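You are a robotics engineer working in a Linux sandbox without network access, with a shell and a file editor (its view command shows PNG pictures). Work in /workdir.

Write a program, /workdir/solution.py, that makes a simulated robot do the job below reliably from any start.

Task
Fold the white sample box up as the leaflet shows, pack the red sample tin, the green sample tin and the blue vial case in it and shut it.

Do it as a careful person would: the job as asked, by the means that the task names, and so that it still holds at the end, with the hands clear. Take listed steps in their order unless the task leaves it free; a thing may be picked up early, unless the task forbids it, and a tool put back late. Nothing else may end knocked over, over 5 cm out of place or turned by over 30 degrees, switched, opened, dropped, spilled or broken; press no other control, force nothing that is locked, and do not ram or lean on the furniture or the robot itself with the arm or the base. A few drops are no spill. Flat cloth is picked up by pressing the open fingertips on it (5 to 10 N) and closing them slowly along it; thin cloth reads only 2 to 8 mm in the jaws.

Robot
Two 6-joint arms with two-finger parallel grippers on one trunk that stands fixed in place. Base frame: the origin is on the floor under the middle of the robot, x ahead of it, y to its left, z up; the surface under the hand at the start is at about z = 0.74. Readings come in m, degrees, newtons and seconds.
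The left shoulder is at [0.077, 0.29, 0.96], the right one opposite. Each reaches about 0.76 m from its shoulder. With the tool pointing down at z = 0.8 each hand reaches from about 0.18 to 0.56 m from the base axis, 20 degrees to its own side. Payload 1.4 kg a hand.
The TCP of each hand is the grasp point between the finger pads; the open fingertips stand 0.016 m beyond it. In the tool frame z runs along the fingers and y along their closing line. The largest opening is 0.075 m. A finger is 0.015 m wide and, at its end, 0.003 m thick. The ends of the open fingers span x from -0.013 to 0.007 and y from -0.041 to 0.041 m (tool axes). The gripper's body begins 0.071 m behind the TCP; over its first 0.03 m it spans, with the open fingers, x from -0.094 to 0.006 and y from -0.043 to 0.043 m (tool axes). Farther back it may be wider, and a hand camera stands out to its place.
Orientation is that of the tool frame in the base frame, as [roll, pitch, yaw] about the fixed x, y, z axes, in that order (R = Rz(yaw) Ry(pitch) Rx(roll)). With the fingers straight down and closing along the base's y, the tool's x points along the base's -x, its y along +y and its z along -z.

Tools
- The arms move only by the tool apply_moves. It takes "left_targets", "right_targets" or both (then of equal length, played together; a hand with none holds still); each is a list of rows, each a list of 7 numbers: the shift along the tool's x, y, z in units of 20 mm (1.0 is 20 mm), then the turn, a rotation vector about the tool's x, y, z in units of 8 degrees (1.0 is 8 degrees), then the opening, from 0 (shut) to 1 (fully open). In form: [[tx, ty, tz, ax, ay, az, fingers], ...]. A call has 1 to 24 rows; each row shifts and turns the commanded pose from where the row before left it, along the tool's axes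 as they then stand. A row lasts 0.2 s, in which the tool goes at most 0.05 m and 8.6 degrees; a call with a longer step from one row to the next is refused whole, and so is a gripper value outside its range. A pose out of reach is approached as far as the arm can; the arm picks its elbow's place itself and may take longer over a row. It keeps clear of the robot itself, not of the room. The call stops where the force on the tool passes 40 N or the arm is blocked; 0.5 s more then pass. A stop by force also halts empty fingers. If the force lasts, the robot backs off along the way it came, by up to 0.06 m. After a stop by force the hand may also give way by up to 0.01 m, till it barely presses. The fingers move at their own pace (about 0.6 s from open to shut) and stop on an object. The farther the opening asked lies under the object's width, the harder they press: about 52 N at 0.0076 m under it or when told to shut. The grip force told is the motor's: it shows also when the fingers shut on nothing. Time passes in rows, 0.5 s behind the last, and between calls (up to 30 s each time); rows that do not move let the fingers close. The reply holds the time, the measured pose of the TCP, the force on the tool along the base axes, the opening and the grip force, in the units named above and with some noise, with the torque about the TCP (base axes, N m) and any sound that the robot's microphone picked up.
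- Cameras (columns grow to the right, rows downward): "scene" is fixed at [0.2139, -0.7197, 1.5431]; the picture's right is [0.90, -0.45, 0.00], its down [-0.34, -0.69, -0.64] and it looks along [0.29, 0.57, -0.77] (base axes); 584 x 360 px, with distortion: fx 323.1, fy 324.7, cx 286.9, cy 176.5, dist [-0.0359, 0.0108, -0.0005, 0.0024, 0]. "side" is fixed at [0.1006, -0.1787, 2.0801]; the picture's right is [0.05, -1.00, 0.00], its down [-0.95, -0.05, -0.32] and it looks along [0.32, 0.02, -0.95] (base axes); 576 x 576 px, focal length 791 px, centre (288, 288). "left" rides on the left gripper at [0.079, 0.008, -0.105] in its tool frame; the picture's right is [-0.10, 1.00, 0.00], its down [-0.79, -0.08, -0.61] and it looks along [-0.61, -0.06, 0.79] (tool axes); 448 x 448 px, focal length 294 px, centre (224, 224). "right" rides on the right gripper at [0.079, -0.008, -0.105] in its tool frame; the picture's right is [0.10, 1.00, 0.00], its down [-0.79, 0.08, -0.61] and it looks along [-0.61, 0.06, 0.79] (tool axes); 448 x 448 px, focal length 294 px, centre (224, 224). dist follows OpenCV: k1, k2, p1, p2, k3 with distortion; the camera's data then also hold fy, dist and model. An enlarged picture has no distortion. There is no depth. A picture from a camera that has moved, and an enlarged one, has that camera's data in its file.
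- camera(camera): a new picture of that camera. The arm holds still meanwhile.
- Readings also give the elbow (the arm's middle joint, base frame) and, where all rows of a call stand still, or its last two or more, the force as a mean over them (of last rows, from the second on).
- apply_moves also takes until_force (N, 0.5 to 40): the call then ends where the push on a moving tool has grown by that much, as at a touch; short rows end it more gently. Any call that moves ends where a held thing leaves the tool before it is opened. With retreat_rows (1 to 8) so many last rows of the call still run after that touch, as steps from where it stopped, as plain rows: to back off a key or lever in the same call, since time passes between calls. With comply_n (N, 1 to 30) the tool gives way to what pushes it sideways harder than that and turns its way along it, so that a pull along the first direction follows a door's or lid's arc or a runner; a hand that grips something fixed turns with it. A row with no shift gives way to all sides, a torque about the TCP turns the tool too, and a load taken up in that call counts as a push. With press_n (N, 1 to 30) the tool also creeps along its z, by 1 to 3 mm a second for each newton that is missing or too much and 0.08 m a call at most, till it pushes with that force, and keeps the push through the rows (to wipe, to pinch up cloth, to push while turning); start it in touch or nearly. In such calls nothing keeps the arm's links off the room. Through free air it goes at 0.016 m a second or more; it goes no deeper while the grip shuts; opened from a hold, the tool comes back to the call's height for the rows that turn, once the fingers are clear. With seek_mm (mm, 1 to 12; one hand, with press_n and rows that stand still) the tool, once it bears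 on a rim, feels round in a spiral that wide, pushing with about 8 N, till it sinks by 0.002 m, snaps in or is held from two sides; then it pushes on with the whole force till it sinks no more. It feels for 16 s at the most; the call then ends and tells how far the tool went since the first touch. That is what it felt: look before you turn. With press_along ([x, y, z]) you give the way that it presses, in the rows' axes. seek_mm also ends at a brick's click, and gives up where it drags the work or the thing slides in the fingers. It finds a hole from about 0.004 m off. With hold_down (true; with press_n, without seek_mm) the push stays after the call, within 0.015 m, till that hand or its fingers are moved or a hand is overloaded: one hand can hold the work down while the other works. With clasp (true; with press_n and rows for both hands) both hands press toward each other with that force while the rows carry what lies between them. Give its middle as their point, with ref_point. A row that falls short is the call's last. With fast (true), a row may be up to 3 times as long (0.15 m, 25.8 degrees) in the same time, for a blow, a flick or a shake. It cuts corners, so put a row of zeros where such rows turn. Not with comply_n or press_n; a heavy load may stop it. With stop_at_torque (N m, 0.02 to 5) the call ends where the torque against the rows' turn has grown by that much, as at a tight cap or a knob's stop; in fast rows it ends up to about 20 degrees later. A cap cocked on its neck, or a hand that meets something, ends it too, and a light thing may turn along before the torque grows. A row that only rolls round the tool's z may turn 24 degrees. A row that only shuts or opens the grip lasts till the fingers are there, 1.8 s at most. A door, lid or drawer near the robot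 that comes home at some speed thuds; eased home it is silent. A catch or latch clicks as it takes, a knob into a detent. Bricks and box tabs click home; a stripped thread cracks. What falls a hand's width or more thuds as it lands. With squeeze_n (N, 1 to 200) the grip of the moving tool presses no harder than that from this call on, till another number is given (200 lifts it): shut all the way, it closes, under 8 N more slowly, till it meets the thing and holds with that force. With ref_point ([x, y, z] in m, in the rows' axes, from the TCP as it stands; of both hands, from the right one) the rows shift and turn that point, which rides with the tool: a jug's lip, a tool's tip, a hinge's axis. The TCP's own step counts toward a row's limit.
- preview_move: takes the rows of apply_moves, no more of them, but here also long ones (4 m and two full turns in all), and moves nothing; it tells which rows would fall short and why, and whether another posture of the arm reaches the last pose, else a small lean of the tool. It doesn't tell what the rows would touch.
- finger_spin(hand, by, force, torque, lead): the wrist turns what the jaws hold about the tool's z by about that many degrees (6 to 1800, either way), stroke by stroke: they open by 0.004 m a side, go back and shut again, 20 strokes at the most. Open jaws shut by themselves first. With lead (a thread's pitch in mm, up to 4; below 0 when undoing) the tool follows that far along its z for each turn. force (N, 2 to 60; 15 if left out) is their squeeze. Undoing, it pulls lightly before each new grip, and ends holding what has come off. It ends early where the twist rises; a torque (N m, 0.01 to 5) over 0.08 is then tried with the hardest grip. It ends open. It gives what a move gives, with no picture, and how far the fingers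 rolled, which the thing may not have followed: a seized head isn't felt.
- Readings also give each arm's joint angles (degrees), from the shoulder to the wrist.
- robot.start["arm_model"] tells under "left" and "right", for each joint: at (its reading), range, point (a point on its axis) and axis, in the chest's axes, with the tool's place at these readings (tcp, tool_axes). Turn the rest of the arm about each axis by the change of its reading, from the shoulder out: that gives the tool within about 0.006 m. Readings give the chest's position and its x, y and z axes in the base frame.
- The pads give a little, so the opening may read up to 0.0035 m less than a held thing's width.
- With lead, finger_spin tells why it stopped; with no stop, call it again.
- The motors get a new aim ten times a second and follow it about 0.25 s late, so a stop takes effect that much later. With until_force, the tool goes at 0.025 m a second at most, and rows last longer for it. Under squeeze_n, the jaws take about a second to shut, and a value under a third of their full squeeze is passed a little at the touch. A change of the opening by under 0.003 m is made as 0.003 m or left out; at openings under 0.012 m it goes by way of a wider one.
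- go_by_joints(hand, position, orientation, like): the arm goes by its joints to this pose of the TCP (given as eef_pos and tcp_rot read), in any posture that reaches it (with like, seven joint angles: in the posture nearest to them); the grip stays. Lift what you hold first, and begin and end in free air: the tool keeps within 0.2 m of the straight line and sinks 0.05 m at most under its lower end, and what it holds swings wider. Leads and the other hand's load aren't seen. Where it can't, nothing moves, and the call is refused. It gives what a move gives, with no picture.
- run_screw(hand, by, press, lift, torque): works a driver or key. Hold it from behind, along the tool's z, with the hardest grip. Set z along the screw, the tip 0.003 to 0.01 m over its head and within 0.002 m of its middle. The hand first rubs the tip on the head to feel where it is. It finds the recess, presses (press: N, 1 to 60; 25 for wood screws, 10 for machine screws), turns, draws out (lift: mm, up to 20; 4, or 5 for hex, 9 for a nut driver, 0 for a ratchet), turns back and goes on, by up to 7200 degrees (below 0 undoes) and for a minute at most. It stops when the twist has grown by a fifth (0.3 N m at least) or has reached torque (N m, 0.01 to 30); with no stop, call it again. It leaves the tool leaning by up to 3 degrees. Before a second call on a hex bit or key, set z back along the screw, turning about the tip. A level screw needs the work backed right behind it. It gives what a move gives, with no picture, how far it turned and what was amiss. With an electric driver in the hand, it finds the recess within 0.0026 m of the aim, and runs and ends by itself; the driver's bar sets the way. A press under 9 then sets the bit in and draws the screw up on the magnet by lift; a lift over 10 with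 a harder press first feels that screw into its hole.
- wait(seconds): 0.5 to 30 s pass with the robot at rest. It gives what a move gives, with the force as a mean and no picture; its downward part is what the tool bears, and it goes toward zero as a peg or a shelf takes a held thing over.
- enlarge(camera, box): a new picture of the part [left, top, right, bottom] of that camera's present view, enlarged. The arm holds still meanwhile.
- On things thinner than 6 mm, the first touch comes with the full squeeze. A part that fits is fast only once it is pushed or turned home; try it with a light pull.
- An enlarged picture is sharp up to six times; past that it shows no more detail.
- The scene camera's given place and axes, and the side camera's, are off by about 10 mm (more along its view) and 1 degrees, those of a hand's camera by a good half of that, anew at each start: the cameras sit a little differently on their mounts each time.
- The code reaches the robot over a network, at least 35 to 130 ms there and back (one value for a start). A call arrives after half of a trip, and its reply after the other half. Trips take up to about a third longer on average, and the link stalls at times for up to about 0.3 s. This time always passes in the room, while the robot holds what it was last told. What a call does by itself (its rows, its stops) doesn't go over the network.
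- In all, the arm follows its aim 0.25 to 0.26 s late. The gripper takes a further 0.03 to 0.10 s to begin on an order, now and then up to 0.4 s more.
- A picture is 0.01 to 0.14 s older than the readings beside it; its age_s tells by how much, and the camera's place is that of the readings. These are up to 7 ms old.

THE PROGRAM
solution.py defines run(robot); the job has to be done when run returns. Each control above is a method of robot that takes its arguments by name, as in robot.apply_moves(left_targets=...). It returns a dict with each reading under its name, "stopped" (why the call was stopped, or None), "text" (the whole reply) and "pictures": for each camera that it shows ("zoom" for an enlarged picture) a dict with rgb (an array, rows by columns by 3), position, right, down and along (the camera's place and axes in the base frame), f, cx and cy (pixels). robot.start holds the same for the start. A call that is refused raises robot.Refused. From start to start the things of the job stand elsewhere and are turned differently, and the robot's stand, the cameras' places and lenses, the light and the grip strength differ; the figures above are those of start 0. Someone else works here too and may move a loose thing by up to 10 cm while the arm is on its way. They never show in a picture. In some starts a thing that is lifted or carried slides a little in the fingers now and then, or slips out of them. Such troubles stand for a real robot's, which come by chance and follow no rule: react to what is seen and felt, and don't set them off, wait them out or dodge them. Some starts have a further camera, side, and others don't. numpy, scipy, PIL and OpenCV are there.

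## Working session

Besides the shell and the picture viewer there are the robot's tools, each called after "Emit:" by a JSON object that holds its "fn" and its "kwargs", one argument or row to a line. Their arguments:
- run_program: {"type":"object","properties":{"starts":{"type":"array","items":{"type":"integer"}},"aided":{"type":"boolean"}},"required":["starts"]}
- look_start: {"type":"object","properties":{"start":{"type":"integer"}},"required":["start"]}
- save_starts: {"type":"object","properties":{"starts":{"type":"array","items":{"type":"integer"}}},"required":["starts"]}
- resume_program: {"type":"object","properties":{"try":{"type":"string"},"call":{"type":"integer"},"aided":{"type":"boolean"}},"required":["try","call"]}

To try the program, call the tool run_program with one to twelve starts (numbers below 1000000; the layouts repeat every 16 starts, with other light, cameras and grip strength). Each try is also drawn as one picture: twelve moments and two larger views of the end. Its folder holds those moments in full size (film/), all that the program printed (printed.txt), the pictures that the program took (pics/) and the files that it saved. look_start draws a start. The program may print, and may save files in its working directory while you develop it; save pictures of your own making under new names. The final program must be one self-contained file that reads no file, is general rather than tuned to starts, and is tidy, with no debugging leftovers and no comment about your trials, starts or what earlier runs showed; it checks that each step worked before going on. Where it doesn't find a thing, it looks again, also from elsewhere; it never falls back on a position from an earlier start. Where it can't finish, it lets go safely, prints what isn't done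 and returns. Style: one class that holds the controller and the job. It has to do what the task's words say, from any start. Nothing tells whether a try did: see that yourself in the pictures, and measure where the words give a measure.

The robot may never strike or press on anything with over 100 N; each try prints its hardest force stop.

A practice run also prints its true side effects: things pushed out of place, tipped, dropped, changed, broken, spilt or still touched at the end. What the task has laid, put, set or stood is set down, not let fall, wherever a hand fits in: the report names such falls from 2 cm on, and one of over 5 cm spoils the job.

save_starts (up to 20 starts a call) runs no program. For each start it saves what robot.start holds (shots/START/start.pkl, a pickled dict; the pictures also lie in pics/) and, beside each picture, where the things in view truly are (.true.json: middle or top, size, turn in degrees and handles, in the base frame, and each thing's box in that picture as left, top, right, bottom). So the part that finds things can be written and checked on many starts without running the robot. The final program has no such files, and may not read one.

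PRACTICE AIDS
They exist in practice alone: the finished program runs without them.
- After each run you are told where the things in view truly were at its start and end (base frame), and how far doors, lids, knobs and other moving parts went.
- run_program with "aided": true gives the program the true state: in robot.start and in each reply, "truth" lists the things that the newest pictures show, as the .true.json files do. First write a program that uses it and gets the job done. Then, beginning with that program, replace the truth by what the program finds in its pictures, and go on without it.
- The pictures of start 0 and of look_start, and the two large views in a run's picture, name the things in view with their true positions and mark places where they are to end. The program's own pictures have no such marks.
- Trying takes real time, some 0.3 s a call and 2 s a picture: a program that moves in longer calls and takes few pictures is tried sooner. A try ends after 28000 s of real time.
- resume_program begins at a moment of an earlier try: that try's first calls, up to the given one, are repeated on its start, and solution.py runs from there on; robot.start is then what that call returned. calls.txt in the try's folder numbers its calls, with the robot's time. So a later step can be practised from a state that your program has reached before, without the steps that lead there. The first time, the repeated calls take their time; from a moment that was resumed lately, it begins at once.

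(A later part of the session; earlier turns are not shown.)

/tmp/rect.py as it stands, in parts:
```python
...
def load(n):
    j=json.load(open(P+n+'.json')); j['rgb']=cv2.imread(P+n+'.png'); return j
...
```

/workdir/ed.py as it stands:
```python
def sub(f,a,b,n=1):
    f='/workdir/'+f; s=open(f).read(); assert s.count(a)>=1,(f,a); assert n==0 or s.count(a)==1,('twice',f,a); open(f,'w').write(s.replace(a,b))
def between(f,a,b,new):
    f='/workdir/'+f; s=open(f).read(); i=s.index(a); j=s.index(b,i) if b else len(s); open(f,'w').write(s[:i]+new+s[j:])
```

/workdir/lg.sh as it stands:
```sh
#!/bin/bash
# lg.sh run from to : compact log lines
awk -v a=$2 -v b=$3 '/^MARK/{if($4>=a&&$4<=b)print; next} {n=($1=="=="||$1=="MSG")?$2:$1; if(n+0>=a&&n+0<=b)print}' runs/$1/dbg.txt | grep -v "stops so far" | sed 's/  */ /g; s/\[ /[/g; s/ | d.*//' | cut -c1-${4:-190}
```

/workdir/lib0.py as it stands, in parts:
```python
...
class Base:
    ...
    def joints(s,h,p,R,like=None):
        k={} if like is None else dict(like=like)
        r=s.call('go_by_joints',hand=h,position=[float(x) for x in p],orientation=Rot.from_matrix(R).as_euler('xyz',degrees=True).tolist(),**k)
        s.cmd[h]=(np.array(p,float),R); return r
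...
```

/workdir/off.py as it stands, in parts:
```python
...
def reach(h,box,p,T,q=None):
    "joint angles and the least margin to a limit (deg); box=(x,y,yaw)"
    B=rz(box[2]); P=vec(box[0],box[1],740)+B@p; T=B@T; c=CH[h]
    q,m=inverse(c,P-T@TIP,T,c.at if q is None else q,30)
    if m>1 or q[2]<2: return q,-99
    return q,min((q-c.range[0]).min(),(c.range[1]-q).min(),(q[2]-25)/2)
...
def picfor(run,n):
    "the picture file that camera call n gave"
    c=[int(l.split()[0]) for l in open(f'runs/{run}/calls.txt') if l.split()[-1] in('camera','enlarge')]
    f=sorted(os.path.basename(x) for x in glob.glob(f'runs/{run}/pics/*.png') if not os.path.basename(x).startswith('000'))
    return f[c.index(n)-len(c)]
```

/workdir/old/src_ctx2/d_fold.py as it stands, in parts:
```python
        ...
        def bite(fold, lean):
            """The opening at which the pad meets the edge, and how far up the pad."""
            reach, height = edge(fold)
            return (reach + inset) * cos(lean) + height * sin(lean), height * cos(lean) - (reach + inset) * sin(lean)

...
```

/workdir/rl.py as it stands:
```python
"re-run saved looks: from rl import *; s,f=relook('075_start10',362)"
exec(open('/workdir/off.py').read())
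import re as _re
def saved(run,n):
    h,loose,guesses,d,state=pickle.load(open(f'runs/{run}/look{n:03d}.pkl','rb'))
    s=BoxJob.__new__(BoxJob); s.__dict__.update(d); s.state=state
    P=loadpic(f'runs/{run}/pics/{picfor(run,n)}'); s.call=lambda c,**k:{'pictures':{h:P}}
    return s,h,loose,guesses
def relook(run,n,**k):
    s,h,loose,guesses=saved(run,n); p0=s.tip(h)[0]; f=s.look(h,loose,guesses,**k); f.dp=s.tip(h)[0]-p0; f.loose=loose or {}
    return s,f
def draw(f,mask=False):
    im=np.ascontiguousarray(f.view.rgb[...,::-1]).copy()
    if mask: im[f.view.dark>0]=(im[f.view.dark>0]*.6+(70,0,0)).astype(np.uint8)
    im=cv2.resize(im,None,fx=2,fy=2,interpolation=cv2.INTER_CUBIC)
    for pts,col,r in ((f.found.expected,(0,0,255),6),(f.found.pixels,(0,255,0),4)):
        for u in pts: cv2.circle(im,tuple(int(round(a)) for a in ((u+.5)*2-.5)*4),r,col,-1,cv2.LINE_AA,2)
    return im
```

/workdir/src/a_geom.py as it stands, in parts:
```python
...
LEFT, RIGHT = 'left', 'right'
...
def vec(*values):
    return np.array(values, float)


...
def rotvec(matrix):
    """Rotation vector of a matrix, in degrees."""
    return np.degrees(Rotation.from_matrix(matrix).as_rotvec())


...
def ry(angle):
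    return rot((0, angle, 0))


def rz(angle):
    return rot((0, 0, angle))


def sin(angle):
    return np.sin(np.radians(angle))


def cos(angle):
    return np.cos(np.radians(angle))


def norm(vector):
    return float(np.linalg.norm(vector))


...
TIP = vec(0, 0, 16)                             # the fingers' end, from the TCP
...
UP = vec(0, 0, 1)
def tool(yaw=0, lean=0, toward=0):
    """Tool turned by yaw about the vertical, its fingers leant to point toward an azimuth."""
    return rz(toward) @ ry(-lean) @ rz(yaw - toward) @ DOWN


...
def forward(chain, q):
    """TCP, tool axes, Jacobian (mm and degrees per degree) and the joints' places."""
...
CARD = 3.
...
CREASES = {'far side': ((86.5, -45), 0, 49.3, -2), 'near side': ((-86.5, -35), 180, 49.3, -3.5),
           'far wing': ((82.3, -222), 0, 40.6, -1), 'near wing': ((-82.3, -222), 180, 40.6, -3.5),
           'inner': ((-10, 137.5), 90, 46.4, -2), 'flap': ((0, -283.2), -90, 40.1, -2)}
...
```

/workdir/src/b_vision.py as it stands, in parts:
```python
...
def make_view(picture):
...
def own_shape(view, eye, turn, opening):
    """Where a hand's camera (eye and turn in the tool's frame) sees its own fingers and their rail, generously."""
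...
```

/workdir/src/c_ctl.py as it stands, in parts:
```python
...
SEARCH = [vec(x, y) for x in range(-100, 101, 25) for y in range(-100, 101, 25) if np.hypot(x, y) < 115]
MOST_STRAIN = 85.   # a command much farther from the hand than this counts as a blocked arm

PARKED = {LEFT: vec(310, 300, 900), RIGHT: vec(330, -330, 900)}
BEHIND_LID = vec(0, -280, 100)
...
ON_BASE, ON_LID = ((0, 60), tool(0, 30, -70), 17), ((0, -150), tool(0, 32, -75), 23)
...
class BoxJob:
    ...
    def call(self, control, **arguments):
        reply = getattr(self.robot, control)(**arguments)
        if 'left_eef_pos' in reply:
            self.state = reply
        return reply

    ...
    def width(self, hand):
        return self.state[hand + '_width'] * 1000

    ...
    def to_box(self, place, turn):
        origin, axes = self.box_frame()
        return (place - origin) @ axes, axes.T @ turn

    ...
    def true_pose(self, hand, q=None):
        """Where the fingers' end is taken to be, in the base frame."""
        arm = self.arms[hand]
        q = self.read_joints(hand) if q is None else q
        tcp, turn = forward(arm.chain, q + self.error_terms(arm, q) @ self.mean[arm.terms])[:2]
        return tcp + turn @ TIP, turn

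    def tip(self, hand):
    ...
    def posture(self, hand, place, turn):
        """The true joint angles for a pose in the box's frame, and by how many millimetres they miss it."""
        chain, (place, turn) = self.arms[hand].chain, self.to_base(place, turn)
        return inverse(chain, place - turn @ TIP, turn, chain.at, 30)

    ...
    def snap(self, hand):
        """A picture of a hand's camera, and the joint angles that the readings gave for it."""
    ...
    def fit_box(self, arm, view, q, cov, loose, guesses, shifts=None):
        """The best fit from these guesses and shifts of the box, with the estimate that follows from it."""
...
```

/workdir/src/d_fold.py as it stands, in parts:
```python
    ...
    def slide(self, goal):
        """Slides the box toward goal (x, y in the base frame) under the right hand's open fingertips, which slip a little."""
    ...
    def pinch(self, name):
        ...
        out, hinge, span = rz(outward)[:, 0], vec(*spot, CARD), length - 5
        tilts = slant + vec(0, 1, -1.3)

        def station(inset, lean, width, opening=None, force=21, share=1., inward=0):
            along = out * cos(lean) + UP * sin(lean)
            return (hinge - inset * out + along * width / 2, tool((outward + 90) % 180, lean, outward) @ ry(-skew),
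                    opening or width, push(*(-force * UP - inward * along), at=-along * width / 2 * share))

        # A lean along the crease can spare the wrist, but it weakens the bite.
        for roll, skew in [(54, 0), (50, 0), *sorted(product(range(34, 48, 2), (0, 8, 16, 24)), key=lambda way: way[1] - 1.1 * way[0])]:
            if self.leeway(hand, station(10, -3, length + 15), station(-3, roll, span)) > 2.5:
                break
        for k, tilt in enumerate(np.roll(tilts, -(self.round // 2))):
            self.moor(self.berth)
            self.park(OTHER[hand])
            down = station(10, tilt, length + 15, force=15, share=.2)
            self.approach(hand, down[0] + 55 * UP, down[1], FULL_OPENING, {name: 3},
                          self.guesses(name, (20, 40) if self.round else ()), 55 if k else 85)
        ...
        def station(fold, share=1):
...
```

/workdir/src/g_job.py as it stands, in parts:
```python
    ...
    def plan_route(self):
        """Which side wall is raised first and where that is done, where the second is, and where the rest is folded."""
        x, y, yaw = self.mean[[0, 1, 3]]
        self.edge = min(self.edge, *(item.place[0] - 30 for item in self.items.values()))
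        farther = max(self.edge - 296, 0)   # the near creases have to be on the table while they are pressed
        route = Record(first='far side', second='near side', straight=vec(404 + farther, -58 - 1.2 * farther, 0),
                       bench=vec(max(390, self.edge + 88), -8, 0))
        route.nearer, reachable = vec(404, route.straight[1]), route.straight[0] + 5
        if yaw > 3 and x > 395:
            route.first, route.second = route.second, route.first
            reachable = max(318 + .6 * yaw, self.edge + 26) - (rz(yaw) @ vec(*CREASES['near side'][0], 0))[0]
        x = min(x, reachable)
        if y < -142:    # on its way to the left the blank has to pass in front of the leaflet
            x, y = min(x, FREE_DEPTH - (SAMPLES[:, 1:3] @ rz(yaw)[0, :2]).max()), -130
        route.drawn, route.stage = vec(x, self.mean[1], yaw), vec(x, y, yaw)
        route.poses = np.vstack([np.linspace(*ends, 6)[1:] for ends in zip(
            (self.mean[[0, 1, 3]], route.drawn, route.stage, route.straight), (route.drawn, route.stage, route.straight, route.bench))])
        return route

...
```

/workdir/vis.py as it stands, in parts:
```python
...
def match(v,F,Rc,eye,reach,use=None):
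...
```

```bash
cd /workdir; cat > /tmp/t5.py <<'E'
exec(open('/workdir/rl.py').read())
import sys,re
rows=[]
for run in ['075_start1','075_start10','077_start11','076_start0','076_start5','076_start8','076_start14','076_start15']:
    L={int(l.split()[0]):l for l in open(f'runs/{run}/dbg.txt') if ' look ' in l}
    for f in sorted(glob.glob(f'runs/{run}/look*.pkl')):
        n=int(f[-7:-4])
        if n not in L: continue
        h,loose,guesses,d,state=pickle.load(open(f,'rb')); a=d['arms'][h]
        j=json.load(open(f'runs/{run}/pics/'+picfor(run,n)[:-4]+'.json'))
        T=Rotation.from_matrix(np.array([j[k] for k in ('right','down','along')]).T).as_matrix()@a.mount.turn.T
        p=np.array(j['position'])*1000-T@a.mount.eye
        T0=Rotation.from_euler('xyz',state[h+'_tcp_rot'],degrees=True).as_matrix(); p0=vec(*state[h+'_eef_pos'])*1000
        dp=np.array(re.findall(r'dp \[([^\]]*)\]',L[n])[0].split(),float)
        rows.append((run,n,h[0],norm(p-p0),norm(rotvec(T@T0.T)),j.get('age_s'),norm(dp),'BAD' in L[n],state[h+'_joint angles'][3]))
for r in rows:
    if r[7] or r[6]>10 or r[3]>1.5 or r[4]>.4: print(r[0],r[1],r[2],*[round(float(x),2) for x in r[3:]])
print(len(rows))
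E
python3 /tmp/t5.py
```

```text
075_start1 10 l 1.17 0.06 0.03 18.17 0.0 114.4
075_start1 42 r 0.52 0.08 0.03 11.96 0.0 121.1
075_start1 55 r 0.77 0.08 0.03 13.34 0.0 116.9
075_start1 70 r 0.4 0.07 0.05 21.34 0.0 66.8
075_start1 145 r 2.56 0.41 0.04 6.22 0.0 38.2
075_start1 154 r 2.27 0.52 0.04 0.37 1.0 32.5
075_start1 162 r 0.51 0.09 0.03 42.17 0.0 73.1
075_start1 164 r 0.42 0.05 0.02 41.16 0.0 88.1
075_start1 175 r 2.07 0.62 0.03 3.78 0.0 72.7
075_start1 259 l 1.89 0.15 0.05 2.48 0.0 51.3
075_start1 270 l 1.62 0.09 0.04 5.97 0.0 125.4
075_start1 384 l 1.67 0.14 0.03 3.3 0.0 79.4
075_start1 408 l 1.91 0.1 0.04 1.97 0.0 47.4
075_start10 7 r 0.1 0.03 0.12 12.35 0.0 66.8
075_start10 10 l 0.14 0.11 0.1 20.72 0.0 81.1
075_start10 51 r 1.19 0.29 0.12 29.6 0.0 41.3
075_start10 53 r 0.44 0.12 0.1 29.02 0.0 92.3
075_start10 119 r 1.16 0.44 0.11 4.41 0.0 70.8
075_start10 324 l 1.67 0.15 0.12 3.6 0.0 80.3
075_start10 362 l 0.49 0.07 0.12 160.2 0.0 106.0
075_start10 370 l 0.5 0.12 0.1 0.0 1.0 78.9
075_start10 378 l 0.47 0.1 0.1 0.0 1.0 80.4
075_start10 386 l 0.52 0.07 0.11 0.0 1.0 78.3
075_start10 394 l 0.43 0.18 0.12 0.0 1.0 78.9
077_start11 88 r 1.77 0.22 0.06 8.12 0.0 35.9
077_start11 97 r 3.45 0.67 0.03 0.3 1.0 25.8
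077_start11 105 r 1.03 0.23 0.03 16.61 0.0 44.2
077_start11 112 r 1.56 0.34 0.05 12.21 0.0 53.9
077_start11 123 r 1.74 0.19 0.05 1.3 0.0 49.0
077_start11 134 r 2.37 0.62 0.04 6.02 0.0 74.4
077_start11 194 r 1.57 0.14 0.05 2.58 0.0 43.8
076_start0 43 r 0.46 0.05 0.02 17.62 0.0 49.2
076_start0 55 r 0.67 0.07 0.03 10.84 0.0 71.8
076_start0 66 r 1.99 0.52 0.02 0.59 0.0 45.6
076_start0 134 r 1.65 0.44 0.03 2.03 0.0 78.1
076_start0 154 r 1.79 0.37 0.03 0.28 0.0 77.3
076_start0 259 l 1.53 0.08 0.04 1.28 0.0 120.2
076_start0 372 l 1.51 0.07 0.04 4.79 0.0 74.2
076_start0 402 l 1.71 0.13 0.04 0.88 0.0 33.8
076_start5 68 r 0.16 0.08 0.03 14.75 0.0 109.9
076_start5 75 r 0.69 0.14 0.03 16.17 0.0 76.1
076_start5 91 r 3.35 0.66 0.03 1.54 0.0 50.5
076_start5 152 r 2.51 0.51 0.02 4.48 0.0 76.1
076_start5 172 r 2.5 0.52 0.04 1.81 0.0 76.1
076_start5 183 r 3.05 0.55 0.02 1.34 0.0 79.0
076_start5 244 r 1.6 0.31 0.04 1.34 0.0 109.1
076_start5 256 l 2.14 0.48 0.01 1.9 0.0 96.7
076_start5 466 l 1.76 0.38 0.02 0.89 0.0 98.1
076_start8 7 r 0.38 0.05 0.04 10.04 0.0 32.8
076_start8 21 r 0.51 0.08 0.05 11.76 0.0 32.8
076_start8 35 r 0.12 0.05 0.04 10.2 0.0 34.5
076_start8 73 r 1.56 0.28 0.05 4.05 0.0 125.5
076_start8 122 r 1.52 0.27 0.03 2.77 0.0 134.2
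076_start8 257 l 1.52 0.1 0.04 2.22 0.0 121.1
076_start14 7 r 0.27 0.05 0.1 21.61 0.0 71.3
076_start14 10 l 0.69 0.02 0.11 11.37 0.0 64.7
076_start14 33 r 2.75 0.62 0.09 1.58 0.0 46.1
076_start14 104 r 2.92 0.55 0.09 4.06 0.0 73.9
076_start14 124 r 2.32 0.5 0.1 2.34 0.0 74.2
076_start14 135 r 2.42 0.52 0.11 3.72 0.0 76.6
076_start15 7 r 0.35 0.08 0.03 14.71 0.0 90.4
076_start15 30 r 2.04 0.65 0.04 2.17 0.0 61.3
076_start15 91 r 2.15 0.65 0.03 3.55 0.0 74.9
076_start15 111 r 1.91 0.57 0.02 3.36 0.0 73.1
513
```

```bash
cd /workdir; cat > /tmp/t6.py <<'E'
exec(open('/workdir/rl.py').read())
import sys,re
for run,ns in (('077_start11',(86,88,97,105,112,114)),('075_start1',(145,154,162,164,166)),('075_start10',(42,51,53))):
    lines=open(f'runs/{run}/dbg.txt').read().split('\n')
    for n in ns:
        s,h,loose,guesses=saved(run,n); arm=s.arms[h]
        # truth from the next line with a d
        i=next(k for k,l in enumerate(lines) if l.startswith(f'{n} look'))
        s2=s
        view,q=s.snap(h); view.dark&=own_shape(view,arm.eye,arm.mount.turn,s.width(h))
        cov=s.cov+np.diag(np.r_[30,30,8,5,np.zeros(30),np.full(6,3.),np.zeros(24)]**2)
        fit=s.fit_box(arm,view,q,cov,loose or {},guesses[:1],[vec(x,y) for x in (-30,0,30) for y in (-30,0,30)])
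        s.mean=fit.mean; place,turn=s.true_pose(h,q); pb,tb=s.to_box(place,turn)
        tcp,T=forward(arm.chain,q)[:2]
        # box pose as the readings alone would give it
        Rb=T@tb.T; ob=tcp+T@TIP-Rb@pb
        print(run[4:],n,len(fit.fitting),len(fit.missing),'q',q,'box by readings',ob,rotvec(Rb),'| tip in box',pb)
E
python3 /tmp/t6.py; grep -E "^(== )?(86|88|92|94|97|103|109) " runs/077_start11/dbg.txt | sed 's/.*| d/d/' | cut -c1-60
```

```text
start11 86 99 1 q [ 15.9   5.  138.8  29.7  91.1 -74.7] box by readings [422.6 -50.1 752.7] [ 0.2 -3.3  0.7] | tip in box [-105.8 -223.    59.5]
start11 88 177 0 q [ 28.8  65.7  36.   74.8  89.4 -61.8] box by readings [426.7 -35.5 741.1] [ 1.7 -3.9  0.8] | tip in box [100.5 -51.1  73.9]
start11 97 140 9 q [ 28.6  71.7  26.6  77.9  89.4 -62.4] box by readings [444.1 -28.7 756.7] [ 3.7 -7.1  0.9] | tip in box [ 94.2 -54.2  44.8]
start11 105 174 17 q [ 25.7  64.1  44.6  66.4  82.3 -64.6] box by readings [409.5 -45.4 731.9] [ 0.6 -1.1  0.9] | tip in box [119.2 -46.6  59.5]
start11 112 176 2 q [ 26.4  57.3  54.2  63.   82.7 -64.2] box by readings [418.6 -39.8 742.7] [ 1.5 -3.6  1. ] | tip in box [ 98.3 -53.4  61.3]
start11 114 174 7 q [ 26.7  59.9  51.2  62.8  83.1 -63.7] box by readings [418.5 -39.5 739.8] [ 1.4 -3.7  1.1] | tip in box [105.  -48.2  54.3]
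start1 145 199 5 q [ 28.   66.4  37.2  73.7  89.1 -65.4] box by readings [425.6 -51.7 736.8] [ 1.7 -4.4  3.4] | tip in box [103.  -46.8  66. ]
start1 154 143 5 q [ 27.3  69.9  31.   75.7  89.4 -65.6] box by readings [447.6 -44.1 752. ] [ 4.  -8.7  3.7] | tip in box [ 92.8 -54.9  44. ]
start1 162 155 9 q [  7.5  49.6  72.9  56.1  90.5 -85. ] box by readings [376.2 -73.3 715.4] [-1.3  1.1  3.9] | tip in box [ 131.9 -222.9   76.7]
start1 164 126 7 q [  5.2  40.9  87.9  49.8  90.6 -86.8] box by readings [414.9 -68.6 737.2] [-0.4 -4.1  3.7] | tip in box [  60.8 -243.1   53. ]
start1 166 135 5 q [  8.1  48.8  73.2  56.1  90.5 -85.9] box by readings [416.  -65.5 735.1] [ 0.1 -4.7  3.8] | tip in box [  99.5 -221.2   55.6]
start10 42 186 0 q [ 20.7  65.2  44.1  78.9  88.8 -65.6] box by readings [ 391.9 -121.8  750.4] [-1.4  5.6 -3.9] | tip in box [105.6 -44.7  53.4]
start10 51 181 16 q [ 20.4  66.7  40.6  80.9  88.3 -65.9] box by readings [ 362.6 -131.   743.1] [-2.7  9.7 -3.6] | tip in box [132.2 -35.9  75.4]
start10 53 135 17 q [20.4 37.3 92.2 56.3 89.7 25.3] box by readings [ 388.  -126.7  739.6] [-1.8  5.7 -3.5] | tip in box [-19.5 -38.9  67. ]
86 look r ok 97 - 2 dp [-0.8  0.1 -0.2] dr [ 0.   0.  -0.1] 
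d [14.8 6.8 -0.5 0.9] t0
d [14.8 6.8 -0.5 0.9] t0
88 look r ok 178 - 1 dp [-6.2 -4.5 -2.7] dr [-0.4  0.8 -0. ]
d [ 6.8 3.9 -3.2 1.6] t0
d [ 7.8 3.9 -3.2 0.6] t0
97 look r BAD 26 - 152 dp [0.2 0.2 0.1] dr [ 0. -0. -0.] fs=
d [ 9.8 3.9 -3.2 0.6] t0
d [ 9.8 3.9 -3.2 0.6] t0
d [19.8 11.9 -2.2 0.4] t0
```

```bash
cd /workdir; sed -n '1p;93,99p' runs/077_start11/calls.txt; cat > solution.py <<'E'
import pickle
def run(robot):
    out=[]
    def shot(tag):
        r=robot.camera(camera='right'); out.append((tag,r))
    for k in range(5): shot(f'still{k}')
    for k in range(3):
        robot.wait(seconds=1); shot(f'wait{k}')
    for tag,row in (('up',[0,0,-.5,0,0,0,1]),('down',[0,0,.5,0,0,0,1]),('y+',[0,.75,0,0,0,0,1]),('y-',[0,-.75,0,0,0,0,1]),('y-',[0,-.75,0,0,0,0,1]),('y+',[0,.75,0,0,0,0,1])):
        robot.apply_moves(right_targets=[row,[0]*6+[1]]); shot(tag)
    pickle.dump(out,open('series.pkl','wb'))
E
```

```text
1 0.9 s go_by_joints
93 185.8 s apply_moves
94 187.9 s wait
95 189.2 s apply_moves
96 192.4 s apply_moves
97 192.5 s camera
98 194.2 s apply_moves
99 195.0 s go_by_joints
```

Emit:
{"fn": "resume_program", "kwargs": {
  "try": "077_start11",
  "call": 96,
  "aided": true
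}}

```text
start 11: the program ran to its end; ended at 204 s after 23 calls; force stops 0; side effects: none; picture: runs/078_start11/film.png
truly, at the start (base frame, m): white sample box middle [0.468, -0.182, 0.741], turned -175.0 degrees; red sample tin middle [0.405, 0.253, 0.75], turned 163.0 degrees; white sample box inside top [0.468, -0.183, 0.743], turned -175.0 degrees; green sample tin middle [0.517, 0.145, 0.75], turned 66.0 degrees; blue vial case middle [0.623, 0.126, 0.75], turned 121.0 degrees; white sample box right front ear middle [0.348, -0.084, 0.741], turned to -0.0 degrees (shut 90.0, open 0.0); white sample box right side middle [0.357, -0.191, 0.741], turned to 0.0 degrees (shut 90.0, open 0.0); white sample box front wall middle [0.459, -0.076, 0.741], turned to -0.0 degrees (shut 90.0, open 0.0); white sample box wall top middle [0.457, -0.048, 0.741], turned to -0.0 degrees (shut 90.0, open 0.0); white sample box inner wall middle [0.454, -0.021, 0.741], turned to 0.0 degrees (shut 90.0, open 0.0); white sample box right back ear middle [0.367, -0.297, 0.741], turned to 0.0 degrees (shut 90.0, open 0.0); white sample box back wall middle [0.477, -0.288, 0.741], turned to -0.0 degrees (shut 90.0, open 0.0); white sample box left front ear middle [0.57, -0.065, 0.741], turned to -0.0 degrees (shut 90.0, open 0.0); white sample box left side middle [0.579, -0.172, 0.741], turned to 0.0 degrees (shut 90.0, open 0.0); white sample box right lid wing middle [0.386, -0.4, 0.741], turned to 0.0 degrees (shut 90.0, open 0.0)
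truly, at the end (base frame, m): white sample box middle [0.416, -0.053, 0.741], turned -179.0 degrees; red sample tin middle [0.405, 0.253, 0.75], turned 163.0 degrees; white sample box inside top [0.416, -0.055, 0.743], turned -179.0 degrees; blue vial case middle [0.623, 0.126, 0.75], turned 121.0 degrees; white sample box left side middle [0.527, -0.051, 0.743], turned to 3.1 degrees (shut 90.0, open 0.0); white sample box left back ear middle [0.529, -0.156, 0.743], turned to 0.4 degrees (shut 90.0, open 0.0); white sample box back wall middle [0.418, -0.159, 0.742], turned to 0.2 degrees (shut 90.0, open 0.0); white sample box left lid wing middle [0.521, -0.261, 0.742], turned to 0.1 degrees (shut 90.0, open 0.0); white sample box left front ear middle [0.524, 0.057, 0.743], turned to 0.3 degrees (shut 90.0, open 0.0); white sample box lid middle [0.42, -0.26, 0.742], turned to -0.3 degrees (shut 90.0, open 0.0); white sample box front wall middle [0.413, 0.053, 0.742], turned to 0.5 degrees (shut 90.0, open 0.0); white sample box right side middle [0.329, -0.055, 0.766], turned to 89.3 degrees (shut 90.0, open 0.0); white sample box right back ear middle [0.314, -0.155, 0.766], turned to -37.1 degrees (shut 90.0, open 0.0); white sample box wall top middle [0.413, 0.081, 0.742], turned to -0.1 degrees (shut 90.0, open 0.0); white sample box inner wall middle [0.412, 0.109, 0.742], turned to -0.1 degrees (shut 90.0, open 0.0); white sample box right front ear middle [0.309, 0.046, 0.766], turned to -37.0 degrees (shut 90.0, open 0.0)
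truly, parts that move: white sample box right front ear turns from 90 (shut) to 0 (open) degrees: -0 at the start, -37.2 to -0 on the way, -37 at the end; white sample box right side turns from 90 (shut) to 0 (open) degrees: 0 at the start, 0 to 90.5 on the way, 89.3 at the end; white sample box front wall turns from 90 (shut) to 0 (open) degrees: -0 at the start, -0 to 0.5 on the way, 0.5 at the end; white sample box wall top turns from 90 (shut) to 0 (open) degrees: -0 at the start, -0.1 to -0 on the way, -0.1 at the end; white sample box inner wall turns from 90 (shut) to 0 (open) degrees: 0 at the start, -0.1 to 0 on the way, -0.1 at the end; white sample box right back ear turns from 90 (shut) to 0 (open) degrees: 0 at the start, -37.3 to 0 on the way, -37.1 at the end; white sample box back wall turns from 90 (shut) to 0 (open) degrees: -0 at the start, -0.1 to 0.3 on the way, 0.2 at the end; white sample box left front ear turns from 90 (shut) to 0 (open) degrees: -0 at the start, -0 to 0.3 on the way, 0.3 at the end
```

```bash
cd /workdir; cat > /tmp/t7.py <<'E'
exec(open('/workdir/rl.py').read())
ser=pickle.load(open('runs/078_start11/series.pkl','rb'))
for tag,r in ser:
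    s,h,loose,guesses=saved('077_start11',97); arm=s.arms[h]
    s.call=lambda c,**k:r
    if 'right_eef_pos' in r: s.state=r
    view,q=s.snap(h); view.dark&=own_shape(view,arm.eye,arm.mount.turn,s.width(h))
    cov=s.cov+np.diag(np.r_[30,30,8,5,np.zeros(30),np.full(6,3.),np.zeros(24)]**2)
    fit=s.fit_box(arm,view,q,cov,{},[{'far side':3}],[vec(x,y) for x in (-30,0,30) for y in (-15,15)])
    s.mean=fit.mean; place,turn=s.true_pose(h,q); pb,tb=s.to_box(place,turn)
    tcp,T=forward(arm.chain,q)[:2]
    Rb=T@tb.T; ob=tcp+T@TIP-Rb@pb
    print(tag,r.get('time_s'),len(fit.fitting),len(fit.missing),'q',q,'box',ob,rotvec(Rb),'| tip',pb)
E
python3 /tmp/t7.py
```

```text
still0 None 153 5 q [ 28.6  71.8  26.5  77.8  89.4 -62.3] box [442.8 -29.  755.8] [ 3.7 -7.   0.9] | tip [ 95.9 -53.7  45. ]
still1 None 138 7 q [ 28.6  71.7  26.5  78.2  89.3 -62.4] box [446.1 -27.8 757.3] [ 3.8 -7.6  0.9] | tip [ 91.8 -55.2  44.4]
still2 None 132 13 q [ 28.6  71.7  26.4  78.2  89.2 -62.4] box [449.  -26.3 758. ] [ 4.1 -8.1  0.9] | tip [ 89.7 -56.   44.1]
still3 None 130 10 q [ 28.5  71.7  26.3  77.7  89.2 -62.5] box [450.9 -25.6 760. ] [ 4.4 -8.6  0.9] | tip [ 90.  -55.8  41.8]
still4 None 127 7 q [ 28.5  71.6  26.6  77.2  89.2 -62.4] box [452.2 -24.6 760.9] [ 4.5 -9.   0.9] | tip [ 90.1 -55.7  39.9]
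wait0 None 166 1 q [ 28.5  72.3  26.4  75.5  89.2 -62.5] box [431.8 -34.4 745.6] [ 2.2 -4.3  0.8] | tip [113.7 -44.8  52.3]
wait1 None 166 4 q [ 28.5  72.5  25.6  75.7  89.2 -62.5] box [427.4 -36.4 742.3] [ 1.6 -3.1  0.8] | tip [119.  -42.1  59. ]
wait2 None 163 2 q [ 28.5  72.5  25.6  75.7  89.2 -62.5] box [427.4 -36.2 742.2] [ 1.6 -3.1  0.8] | tip [119.  -42.4  59.2]
up None 162 4 q [ 28.5  73.   25.4  74.6  89.1 -62.5] box [428.2 -35.8 743. ] [ 1.7 -3.1  0.8] | tip [122.  -41.2  55.2]
down None 155 3 q [ 28.5  74.5  26.8  76.3  89.1 -62.5] box [426.  -37.5 742.6] [ 1.6 -3.3  0.8] | tip [107.4 -48.5  36.3]
y+ None 174 7 q [ 28.8  67.2  41.4  72.9  89.2 -62.4] box [399.8 -49.1 727.3] [-0.2  0.2  1.1] | tip [104.3 -49.9  57.9]
y- None 176 2 q [ 28.5  70.5  29.5  77.   89.2 -62.4] box [429.7 -36.2 745.5] [ 2.2 -4.4  0.8] | tip [103.2 -50.   55.5]
y- None 150 6 q [ 28.4  74.5  23.7  73.2  89.2 -62.5] box [444.2 -27.2 752. ] [ 3.4 -6.5  0.8] | tip [115.8 -45.3  36. ]
y+ None 162 5 q [ 28.7  68.6  38.4  74.3  89.2 -62.4] box [410.8 -44.  735.8] [ 0.8 -1.9  1.1] | tip [ 98.8 -53.1  47.6]
```

```bash
cd /workdir; cat dry.py; cat > /tmp/t8.py <<'E'
exec(open('/workdir/off.py').read())
def st(name,inset,lean,width,skew=0):
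    spot,outward,length,slant=CREASES[name]; out,hinge=rz(outward)[:,0],vec(*spot,CARD); along=out*cos(lean)+UP*sin(lean)
    return hinge-inset*out+along*width/2, tool((outward+90)%180,lean,outward)@ry(-skew)
for box in ((404,-58,0),(404,-80,0),(404,-100,0),(400,-100,0),(428,-87,0),(428,-110,0),(409,-130,0),(400,-130,0)):
    o=[]
    for name in ('far side','far wing','near side','near wing','flap'):
        L=CREASES[name][2]; q,m=reach(RIGHT,box,*st(name,10,-2,L+15)); p,T=st(name,10,-2,L+15); q2,_=reach(RIGHT,box,p+60*UP,T)
        roll=max([r for r in range(30,56,2) if reach(RIGHT,box,*st(name,-3,r,L-5))[1]>2.5],default=0)
        o.append(f'{name}: e{q[2]:.0f}/{q2[2]:.0f} m{m:.0f} roll{roll}')
    q,m=reach(LEFT,box,vec(0,60,4),ON_BASE[1])
    print(box,*o,f'L e{q[2]:.0f} m{m:.0f}',sep=' | ')
E
python3 /tmp/t8.py
```

```text
"dry run of the whole job with perfect kinematics: least joint margin, wrist distance and wrist x for each step"
exec(open('/workdir/off.py').read())
EDGE={0:312,2:312,7:312,8:312,1:262,3:262,4:262,5:262,11:262,14:262}
class Dry(BoxJob):
    def __init__(s,n):
        st=pickle.load(open(f'shots/{n}/start.pkl','rb')); BoxJob.__init__(s,Record(start=st,Refused=KeyError)); s.n=n; s.T={}
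        for f in glob.glob(f'shots/{n}/pics/*.true.json'):
            j=json.load(open(f)); j=j if isinstance(j,list) else j.get('things',j)
            for t in j: s.T.setdefault(t['name'],t)
        s.true={k:Record(place=vec(*s.T[k]['centre'][:2],0)*1000,yaw=s.T[k]['yaw'],misfit=0) for k in ITEMS}; s.edge=EDGE.get(n%16,212); s.reset()
    def find_mount(s,h,v): BoxJob.find_mount(s,h,v); s.arms[h].eye=s.arms[h].mount.eye
    def reset(s): s.low=(99,); s.gap=999; s.wx=999; s.rows=0; s.notes=''
    def call(s,c,**k):
        s.rows+=len(k.get('left_targets',k.get('right_targets',[])))+3+k.get('seconds',0)*5
        return {'stopped':None,'text':'click click'}
    def read_joints(s,h): return getattr(s.arms[h],'q',s.arms[h].chain.at)
    def read_pose(s,h): return forward(s.arms[h].chain,s.read_joints(h))[:2]
    def width(s,h): return ITEMS[s.held].width if s.held and h==LEFT else 46
    def has(s,n): return True
    def grip(s,h): return 20
    def trace(s,h,t):
        if str(t).startswith('bite') and ' 54 0' not in t: s.notes+=' '+t
    def fixed_views(s): return []
    def command_for(s,arm,place,turn,load):
        s.at=(place.round(),arm.q.round()); r=BoxJob.command_for(s,arm,place,turn,load); q=arm.q; c=arm.chain
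        m=np.r_[np.minimum(q-c.range[0],c.range[1]-q),(q[2]-25)/2]; h='L' if arm is s.arms[LEFT] else 'R'
        if m.min()<s.low[0]: s.low=(m.min(),h+str(m.argmin()),place.round())
        W=[forward(a.chain,a.q)[3][4] for a in s.arms.values()]; s.gap=min(s.gap,norm(W[0]-W[1])); s.wx=min(s.wx,forward(c,q)[3][4][0])
        return r
    def look(s,h,loose=None,guesses=({},),wide=False):
        s.folds.update(guesses[0])
        for k in loose or {}:
            if 'ear' in k and s.folds[k]>60: s.folds[k]=max(s.folds[k],90)
        return Record(good=True,view=None)
    def see_items(s):
        for k in ITEMS: s.items.setdefault(k,s.true[k])
        return dict(s.items)
    def set_down(s,place,turn):
        n=s.held; r=BoxJob.set_down(s,place,turn); s.items[n].yaw=np.degrees(np.arctan2(-turn[1,0],-turn[0,0]))+s.mean[3]; s.notes+=f' put {s.items[n].place[:2].round()}'; return r
    def draw_near(s,n,p):
        a=s.items[n].place[:2]; t=s.touch_for(n)[1]; BoxJob.draw_near(s,n,p); s.notes+=f' draw {a}->{s.items[n].place[:2].round()} lean {np.degrees(np.arccos(-t[2,2])):.0f}'
    def survey(s):
        b=s.T['white sample box']; pose=(b['centre'][0]*1000,b['centre'][1]*1000,b['yaw']%360-180)
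        s.fixed_views=lambda:[None]; globals()['find_blank']=lambda v:(1,pose); globals()['find_table_edge']=lambda v,p:p[0]-s.edge
        return BoxJob.survey(s)
find_item=lambda *a:None
for n in map(int,sys.argv[2:]):
    s=Dry(n); tot=0; print('== layout',n,LAY[n][:2]*1000,np.degrees(LAY[n][2]).round(),'edge',s.edge)
    for what,step,*a in s.steps():
        s.reset()
        try: ok=step(*a); ok=ok or step(*a)
        except Mishap as m: ok=f'{m} {s.at} {s.mean[:4]}'
        tot+=s.rows*.2
        if what.startswith(('slide','draw')): s.notes+=f' {a[0].round()}'
        if s.rows and (ok is not True and ok is not np.True_ or s.low[0]<float(sys.argv[1]) or s.gap<105 or s.wx<215 or 'bite' in s.notes): print(f'  {what[:34]:34s} {ok} low {s.low[0]:.0f} {s.low[1:]} gap {s.gap:.0f} wx {s.wx:.0f} {s.rows*.2:.0f}s{s.notes}'.replace('array',''))
    print('  total',round(tot))
(404, -58, 0) | far side: e41/31 m8 roll54 | far wing: e77/73 m26 roll54 | near side: e117/114 m46 roll42 | near wing: e142/137 m33 roll48 | flap: e100/97 m38 roll54 | L e104 m40
(404, -80, 0) | far side: e49/42 m12 roll54 | far wing: e78/74 m27 roll54 | near side: e122/118 m48 roll42 | near wing: e143/138 m32 roll48 | flap: e99/95 m37 roll54 | L e101 m38
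(404, -100, 0) | far side: e54/49 m15 roll54 | far wing: e79/75 m27 roll54 | near side: e125/122 m50 roll44 | near wing: e144/139 m31 roll48 | flap: e97/94 m36 roll54 | L e97 m36
(400, -100, 0) | far side: e57/51 m16 roll54 | far wing: e80/77 m28 roll54 | near side: e126/122 m49 roll44 | near wing: e144/140 m31 roll50 | flap: e99/95 m37 roll54 | L e98 m37
(428, -87, 0) | far side: e30/14 m2 roll54 | far wing: e68/63 m21 roll54 | near side: e118/114 m47 roll40 | near wing: e137/133 m36 roll44 | flap: e90/87 m33 roll54 | L e93 m34
(428, -110, 0) | far side: e40/31 m8 roll54 | far wing: e68/64 m22 roll54 | near side: e122/118 m49 roll40 | near wing: e138/134 m31 roll44 | flap: e88/85 m32 roll54 | L e88 m32
(409, -130, 0) | far side: e58/53 m17 roll54 | far wing: e77/73 m26 roll54 | near side: e129/126 m46 roll44 | near wing: e143/138 m26 roll48 | flap: e93/89 m34 roll54 | L e90 m32
(400, -130, 0) | far side: e63/58 m19 roll54 | far wing: e81/77 m27 roll54 | near side: e131/127 m44 roll46 | near wing: e145/140 m26 roll50 | flap: e95/92 m35 roll54 | L e93 m34
```

```bash
cd /workdir; cat > /tmp/t9.py <<'E'
import glob,re,numpy as np
for run in sorted(glob.glob('runs/07[0-7]_*')):
    try: J=np.loadtxt(f'{run}/joints.txt')
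    except Exception: continue
    o=[]
    for l in open(f'{run}/dbg.txt'):
        m=re.match(r'(\d+) (picked|on item) l .* w ([\d.]+)',l)
        if m:
            n=int(m[1]); r=J[(J[:,0]<=n)&(J[:,1]==0)][-1]
            if r[4]<62: o.append(f'{m[2][0]}{n}:e{r[4]:.0f} w{float(m[3]):.0f}')
    low=J[J[:,4]<42]
    print(run[5:],*o,'| low calls',sorted({(int(a),'LR'[int(b)]) for a,b in low[:,:2]})[:14].__repr__().replace("'",'').replace(' ',''))
E
python3 /tmp/t9.py
```

```text
070_start0 p16:e52 w47 o25:e57 w0 | low calls [(214,R),(241,L)]
070_start13 | low calls []
070_start2 p18:e55 w48 | low calls [(267,L),(297,R),(303,R),(330,L)]
070_start4 p26:e47 w47 | low calls [(23,L)]
070_start8 | low calls [(6,R),(227,L),(323,R),(332,R)]
070_start9 | low calls []
071_start0 | low calls []
072_start0 | low calls []
073_start12 p52:e46 w47 | low calls [(49,L),(440,L),(444,L),(445,L)]
073_start2 p18:e55 w48 o376:e54 w0 p383:e50 w48 o406:e57 w0 | low calls [(245,L),(247,L),(404,L),(415,L),(417,L),(419,L),(420,L)]
073_start4 p26:e47 w47 o397:e55 w0 | low calls [(23,L),(129,R),(131,R),(132,R),(133,R),(134,R),(138,R),(177,R)]
073_start7 p332:e60 w47 o344:e56 w0 p351:e48 w48 o362:e47 w0 | low calls [(198,L),(371,L),(373,L),(375,L),(376,L)]
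073_start8 | low calls [(6,R),(209,L),(211,L),(388,L),(390,L),(392,L),(393,L),(407,L),(412,L),(413,L),(414,L),(417,L),(422,L),(427,L)]
073_start9 p36:e56 w41 | low calls []
074_start9 | low calls []
075_start0 p18:e60 w48 o27:e57 w0 p336:e52 w48 | low calls [(209,L),(358,L),(364,L),(369,L),(370,L),(375,L),(376,L),(381,L),(382,L),(387,L),(388,L)]
075_start1 o374:e54 w0 p381:e55 w48 | low calls [(144,R),(146,R),(147,R),(148,R),(149,R),(153,R),(158,R),(159,R),(192,R)]
075_start10 o314:e55 w0 p321:e53 w47 | low calls [(34,R),(65,R)]
075_start3 o25:e60 w0 | low calls []
075_start5 | low calls []
075_start6 p16:e47 w0 o23:e58 w0 o319:e60 w0 p338:e46 w47 | low calls [(13,L),(18,L),(19,L),(27,L),(335,L)]
076_start0 p16:e52 w47 o25:e57 w0 p369:e53 w48 o392:e58 w0 | low calls [(247,L),(401,L),(403,L),(405,L),(406,L)]
076_start11 p16:e47 w47 | low calls [(13,L)]
076_start14 | low calls []
076_start15 o318:e58 w0 p325:e54 w48 | low calls [(316,L)]
076_start5 p44:e46 w48 p54:e51 w48 o427:e58 w0 | low calls [(41,L),(97,R)]
076_start8 | low calls [(6,R),(20,R),(34,R),(179,R),(245,L),(247,L),(398,L),(400,L),(402,L),(403,L)]
077_start11 o425:e53 w0 | low calls [(87,R),(89,R),(90,R),(91,R),(92,R),(96,R),(98,R),(103,R),(423,L)]
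```

```bash
cd /workdir; ./lg.sh 076_start0 240 250 150; ./lg.sh 076_start0 396 440 150; awk '$2==0 && ($1>=398&&$1<=410 || $1>=244&&$1<=249){print $1,$5}' runs/076_start0/joints.txt | tr '\n' ';'
```

```text
241 look r ok 181 - 37 dp [-1.5 -0.5 -0. ] dr [-0.3 -0.1 0.1] nbe=92(30, 6) ns=90(18, 0)
MARK 21 call 241 t=498
== 241 t=498 fold in the far front ear fbe=93 ffe=-40 fs=86 front=1 inner=18 nbe=92 nfe=-40 nw=21
245 look r ok 169 - 16 dp [1. -0.4 0.3] dr [-0.1 -0.2 -0.1] 
248 look l ok 174 - 41 dp [-0.5 -0.3 0.5] dr [-0.3 0.4 -0.1] fs=85(0, 0) ffe=-39(38, 1)
397 items b [480.7 196.7 -6.3] y133 m0.7 T[480. 196. -0.5 -46. 0. ];
399 picked l [69.2 209.3 -1.8] e [-1. 0.1 -2.8] r [0.2 0. -0.4] F [0.4 0.2 7.1] w 41.6 g 36 back=42 fw=96 flap=64 lid=12 nw=96
402 look l ok 84 - 41 dp [-0.4 -0.5 0.6] dr [-0.1 0.1 0. ] 
402 items b [2.9 -0.8 -4.8] y1 m0.6 T[441. -7. 56.5 -90. 0. ];
404 set down l [32.7 13.3 3.3] e [-1.3 2.4 -0.7] r [0.4 0.3 -0.1] F [-0.8 -0.2 6.8] w 41.4 g 35 back=42 fbe=93 flap=64 lid=12
407 items r [379.2 17.3 3.3] y6 m0.4 T[378. 16. 2.5 -47. 0. ]; g [374.4 -44.6 -9.5] y1 m1.3 T[380. -38. 2.5 -67. 0. ]; b [443. -0.8 -6.1] y90 m0.9 T[4
MARK 31 call 407 t=843
== 407 t=843 shut the lid back=41 fbe=93 flap=64 lid=12
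409 look l ok 214 - 68 dp [3.3 -1.4 1. ] dr [-0.1 -0.2 0.1] back=42(3, 0) lid=10(0, 0) flap=60(37, 15)
411 look l ok 140 - 58 dp [-0.6 1.1 0. ] dr [0. -0. 0.1] 
413 behind r [-3.1 -212.6 46.6] e [-2.7 -0.2 -4.6] r [-0.2 1. 0.3] F [4.4 -2.1 -2.8] w 75.0 g 0 back=41 fw=96 flap=64 lid=12 nw=96
414 over r [-1.8 -97.4 79.5] e [-1.8 2.1 -0.8] r [0.6 0.7 0.1] F [5.6 -0.8 -1.8] w 75.0 g 0 back=88 fbe=93 fw=96 lid=17 nw=96
415 over r [-1.8 -56.4 55. ] e [-1.8 2. 2.9] r [0.9 0.5 0.4] F [-0.1 -1.9 4.2] w 75.0 g 0 back=90 fbe=93 flap=64 lid=58 nw=96
418 look l ok 82 - 39 dp [0.6 -2.9 1.5] dr [-0.2 -0.3 0.2] lid=62(0, 0) flap=61(31, 0)
419 near l [-4.6 46.2 115.2] e [-3.2 0.3 -0.8] r [0.1 0.2 -0.2] F [5.3 -4.6 0. ] w 50.2 g 0 back=90 fbe=93 fw=96 flap=64 lid=64 nw=96
420 tuck l [-2.2 51.9 95.3] e [-2.2 0.6 -5.8] r [0.6 0.2 0.1] F [3.4 -2.8 -0.1] w 47.3 g 0 back=90 fbe=93 fw=96 flap=64 lid=68 nw=96
421 tuck l [-3.7 41. 93.8] e [-3.7 -3.3 -3.5] r [0.4 0.2 -0.2] F [5.8 0.7 0.5] w 34.8 g 2 back=89 fbe=93 flap=108 lid=70 nw=96
422 tuck l [-4.7 46.2 75.8] e [-5.1 -4.6 2.2] r [-0.7 0.1 -0.5] F [0.3 2.9 3.2] w 34.8 g 1 back=86 flap=105 lid=81 nw=96
423 tuck l [-4.3 49. 60.4] e [-4.3 -5.2 2.1] r [-1.1 0.2 -0.3] F [-0.5 1.7 2.4] w 37.8 g 0 back=87 flap=100 lid=87 nw=96
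424 above l [-1.8 52. 69.5] e [-1.8 -5. 0.5] r [-1.2 -0.1 0.2] F [-6.2 3.1 1. ] w 35.0 g 0 back=87 flap=92 lid=84 nw=96
425 pressed l [-1.3 55.3 51. ] e [-1.3 -2.7 0. ] r [-0.3 -0.3 0.2] F [1.8 -2.9 11.8] w 34.8 g 0 back=89 flap=88 lid=91 nw=96
427 pressed l [-1.4 55.4 51. ] e [-1.4 -2.6 0. ] r [-0.3 -0.3 0.1] F [1.8 -2.7 11.1] w 34.8 g 0 fw=95 flap=87 lid=92 nw=96
431 look l ok 192 - 14 dp [-0.8 -0.5 0.3] dr [-0.1 0. 0.1] back=88(1, 0) lid=91(75, 0) flap=86(0, 2)
MARK end call 431 t=892
247 38.838;249 42.212;398 70.582;399 70.582;400 68.686;401 34.274;403 37.166;404 44.337;405 33.96;406 33.96;408 90.975;410 100.388;
```

```bash
cd /workdir; cat > /tmp/e3.py <<'E'
exec(open('/workdir/ed.py').read())
sub('src/c_ctl.py','''MOST_STRAIN = 85.   # a command much farther from the hand than this counts as a blocked arm
''','''MOST_STRAIN = 85.   # a command much farther from the hand than this counts as a blocked arm
STRETCHED = 46      # with the elbow straighter than this, the hand drifts from its readings for seconds after a move
''')
sub('src/c_ctl.py','''        arm = self.arms[hand]
        view = make_view(self.call('camera', camera=hand)['pictures'][hand])
''','''        arm = self.arms[hand]
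        if min(arm.q[2], arm.seen_at[2]) < STRETCHED + 4:
            self.call('wait', seconds=2.5)
        view = make_view(self.call('camera', camera=hand)['pictures'][hand])
''')
sub('src/d_fold.py','''        # A lean along the crease can spare the wrist, but it weakens the bite.
''','''        if self.posture(hand, *station(10, 0, length + 15)[:2])[0][2] < STRETCHED and hand == RIGHT:
            self.slide(self.mean[:2] + (-10, -25))
        # A lean along the crease can spare the wrist, but it weakens the bite.
''')
sub('src/g_job.py','''straight=vec(404 + farther, -58 - 1.2 * farther, 0),''','''straight=vec(404 + farther, -100 - .6 * farther, 0),''')
sub('src/g_job.py','''route.nearer, reachable = vec(404, route.straight[1]), route.straight[0] + 5''','''route.nearer, reachable = vec(404, route.straight[1]), 402''')
E
python3 /tmp/e3.py; (python3 dry.py 3 0 1 2 3 4 5 6 7 > /tmp/d1.txt 2>&1 &  python3 dry.py 3 8 9 10 11 12 13 14 15 > /tmp/d2.txt 2>&1; wait); cat /tmp/d1.txt /tmp/d2.txt | grep -v "True low [1-9][0-9] .*bite near [a-z]* 4[2468] 0" | cut -c1-170 | awk '/==/{print;next} {k=$1$2$3$4$5$6; c[k]++; if(c[k]<=3) print}' | head -90
```

```text
== layout 0 [ 515.  -199.1] -14.0 edge 312
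  move the red sample tin out of the True low 3 ('L6', ([-86., 395.,  85.])) gap 524 wx 434 15s draw [554. 121.]->[527. 205.] lean 10
  draw the blank near                True low 1 ('L6', ([-86., 395.,  96.])) gap 517 wx 393 16s [ 402. -199.]
Traceback (most recent call last):
  File "/workdir/dry.py", line 51, in <module>
    try: ok=step(*a); ok=ok or step(*a)
            ~~~~^^^^
  File "<string>", line 1009, in sweep
  File "<string>", line 968, in pinch
  File "<string>", line 965, in station
NameError: cannot access free variable 'skew' where it is not associated with a value in enclosing scope
== layout 8 [507.  -41.4] -331.0 edge 312
  find the blank                     True low 0 ('R6', ([-48., -38., 120.])) gap 261 wx 340 11s
Traceback (most recent call last):
  File "/workdir/dry.py", line 51, in <module>
    try: ok=step(*a); ok=ok or step(*a)
            ~~~~^^^^
  File "<string>", line 1009, in sweep
  File "<string>", line 968, in pinch
  File "<string>", line 965, in station
NameError: cannot access free variable 'skew' where it is not associated with a value in enclosing scope
```

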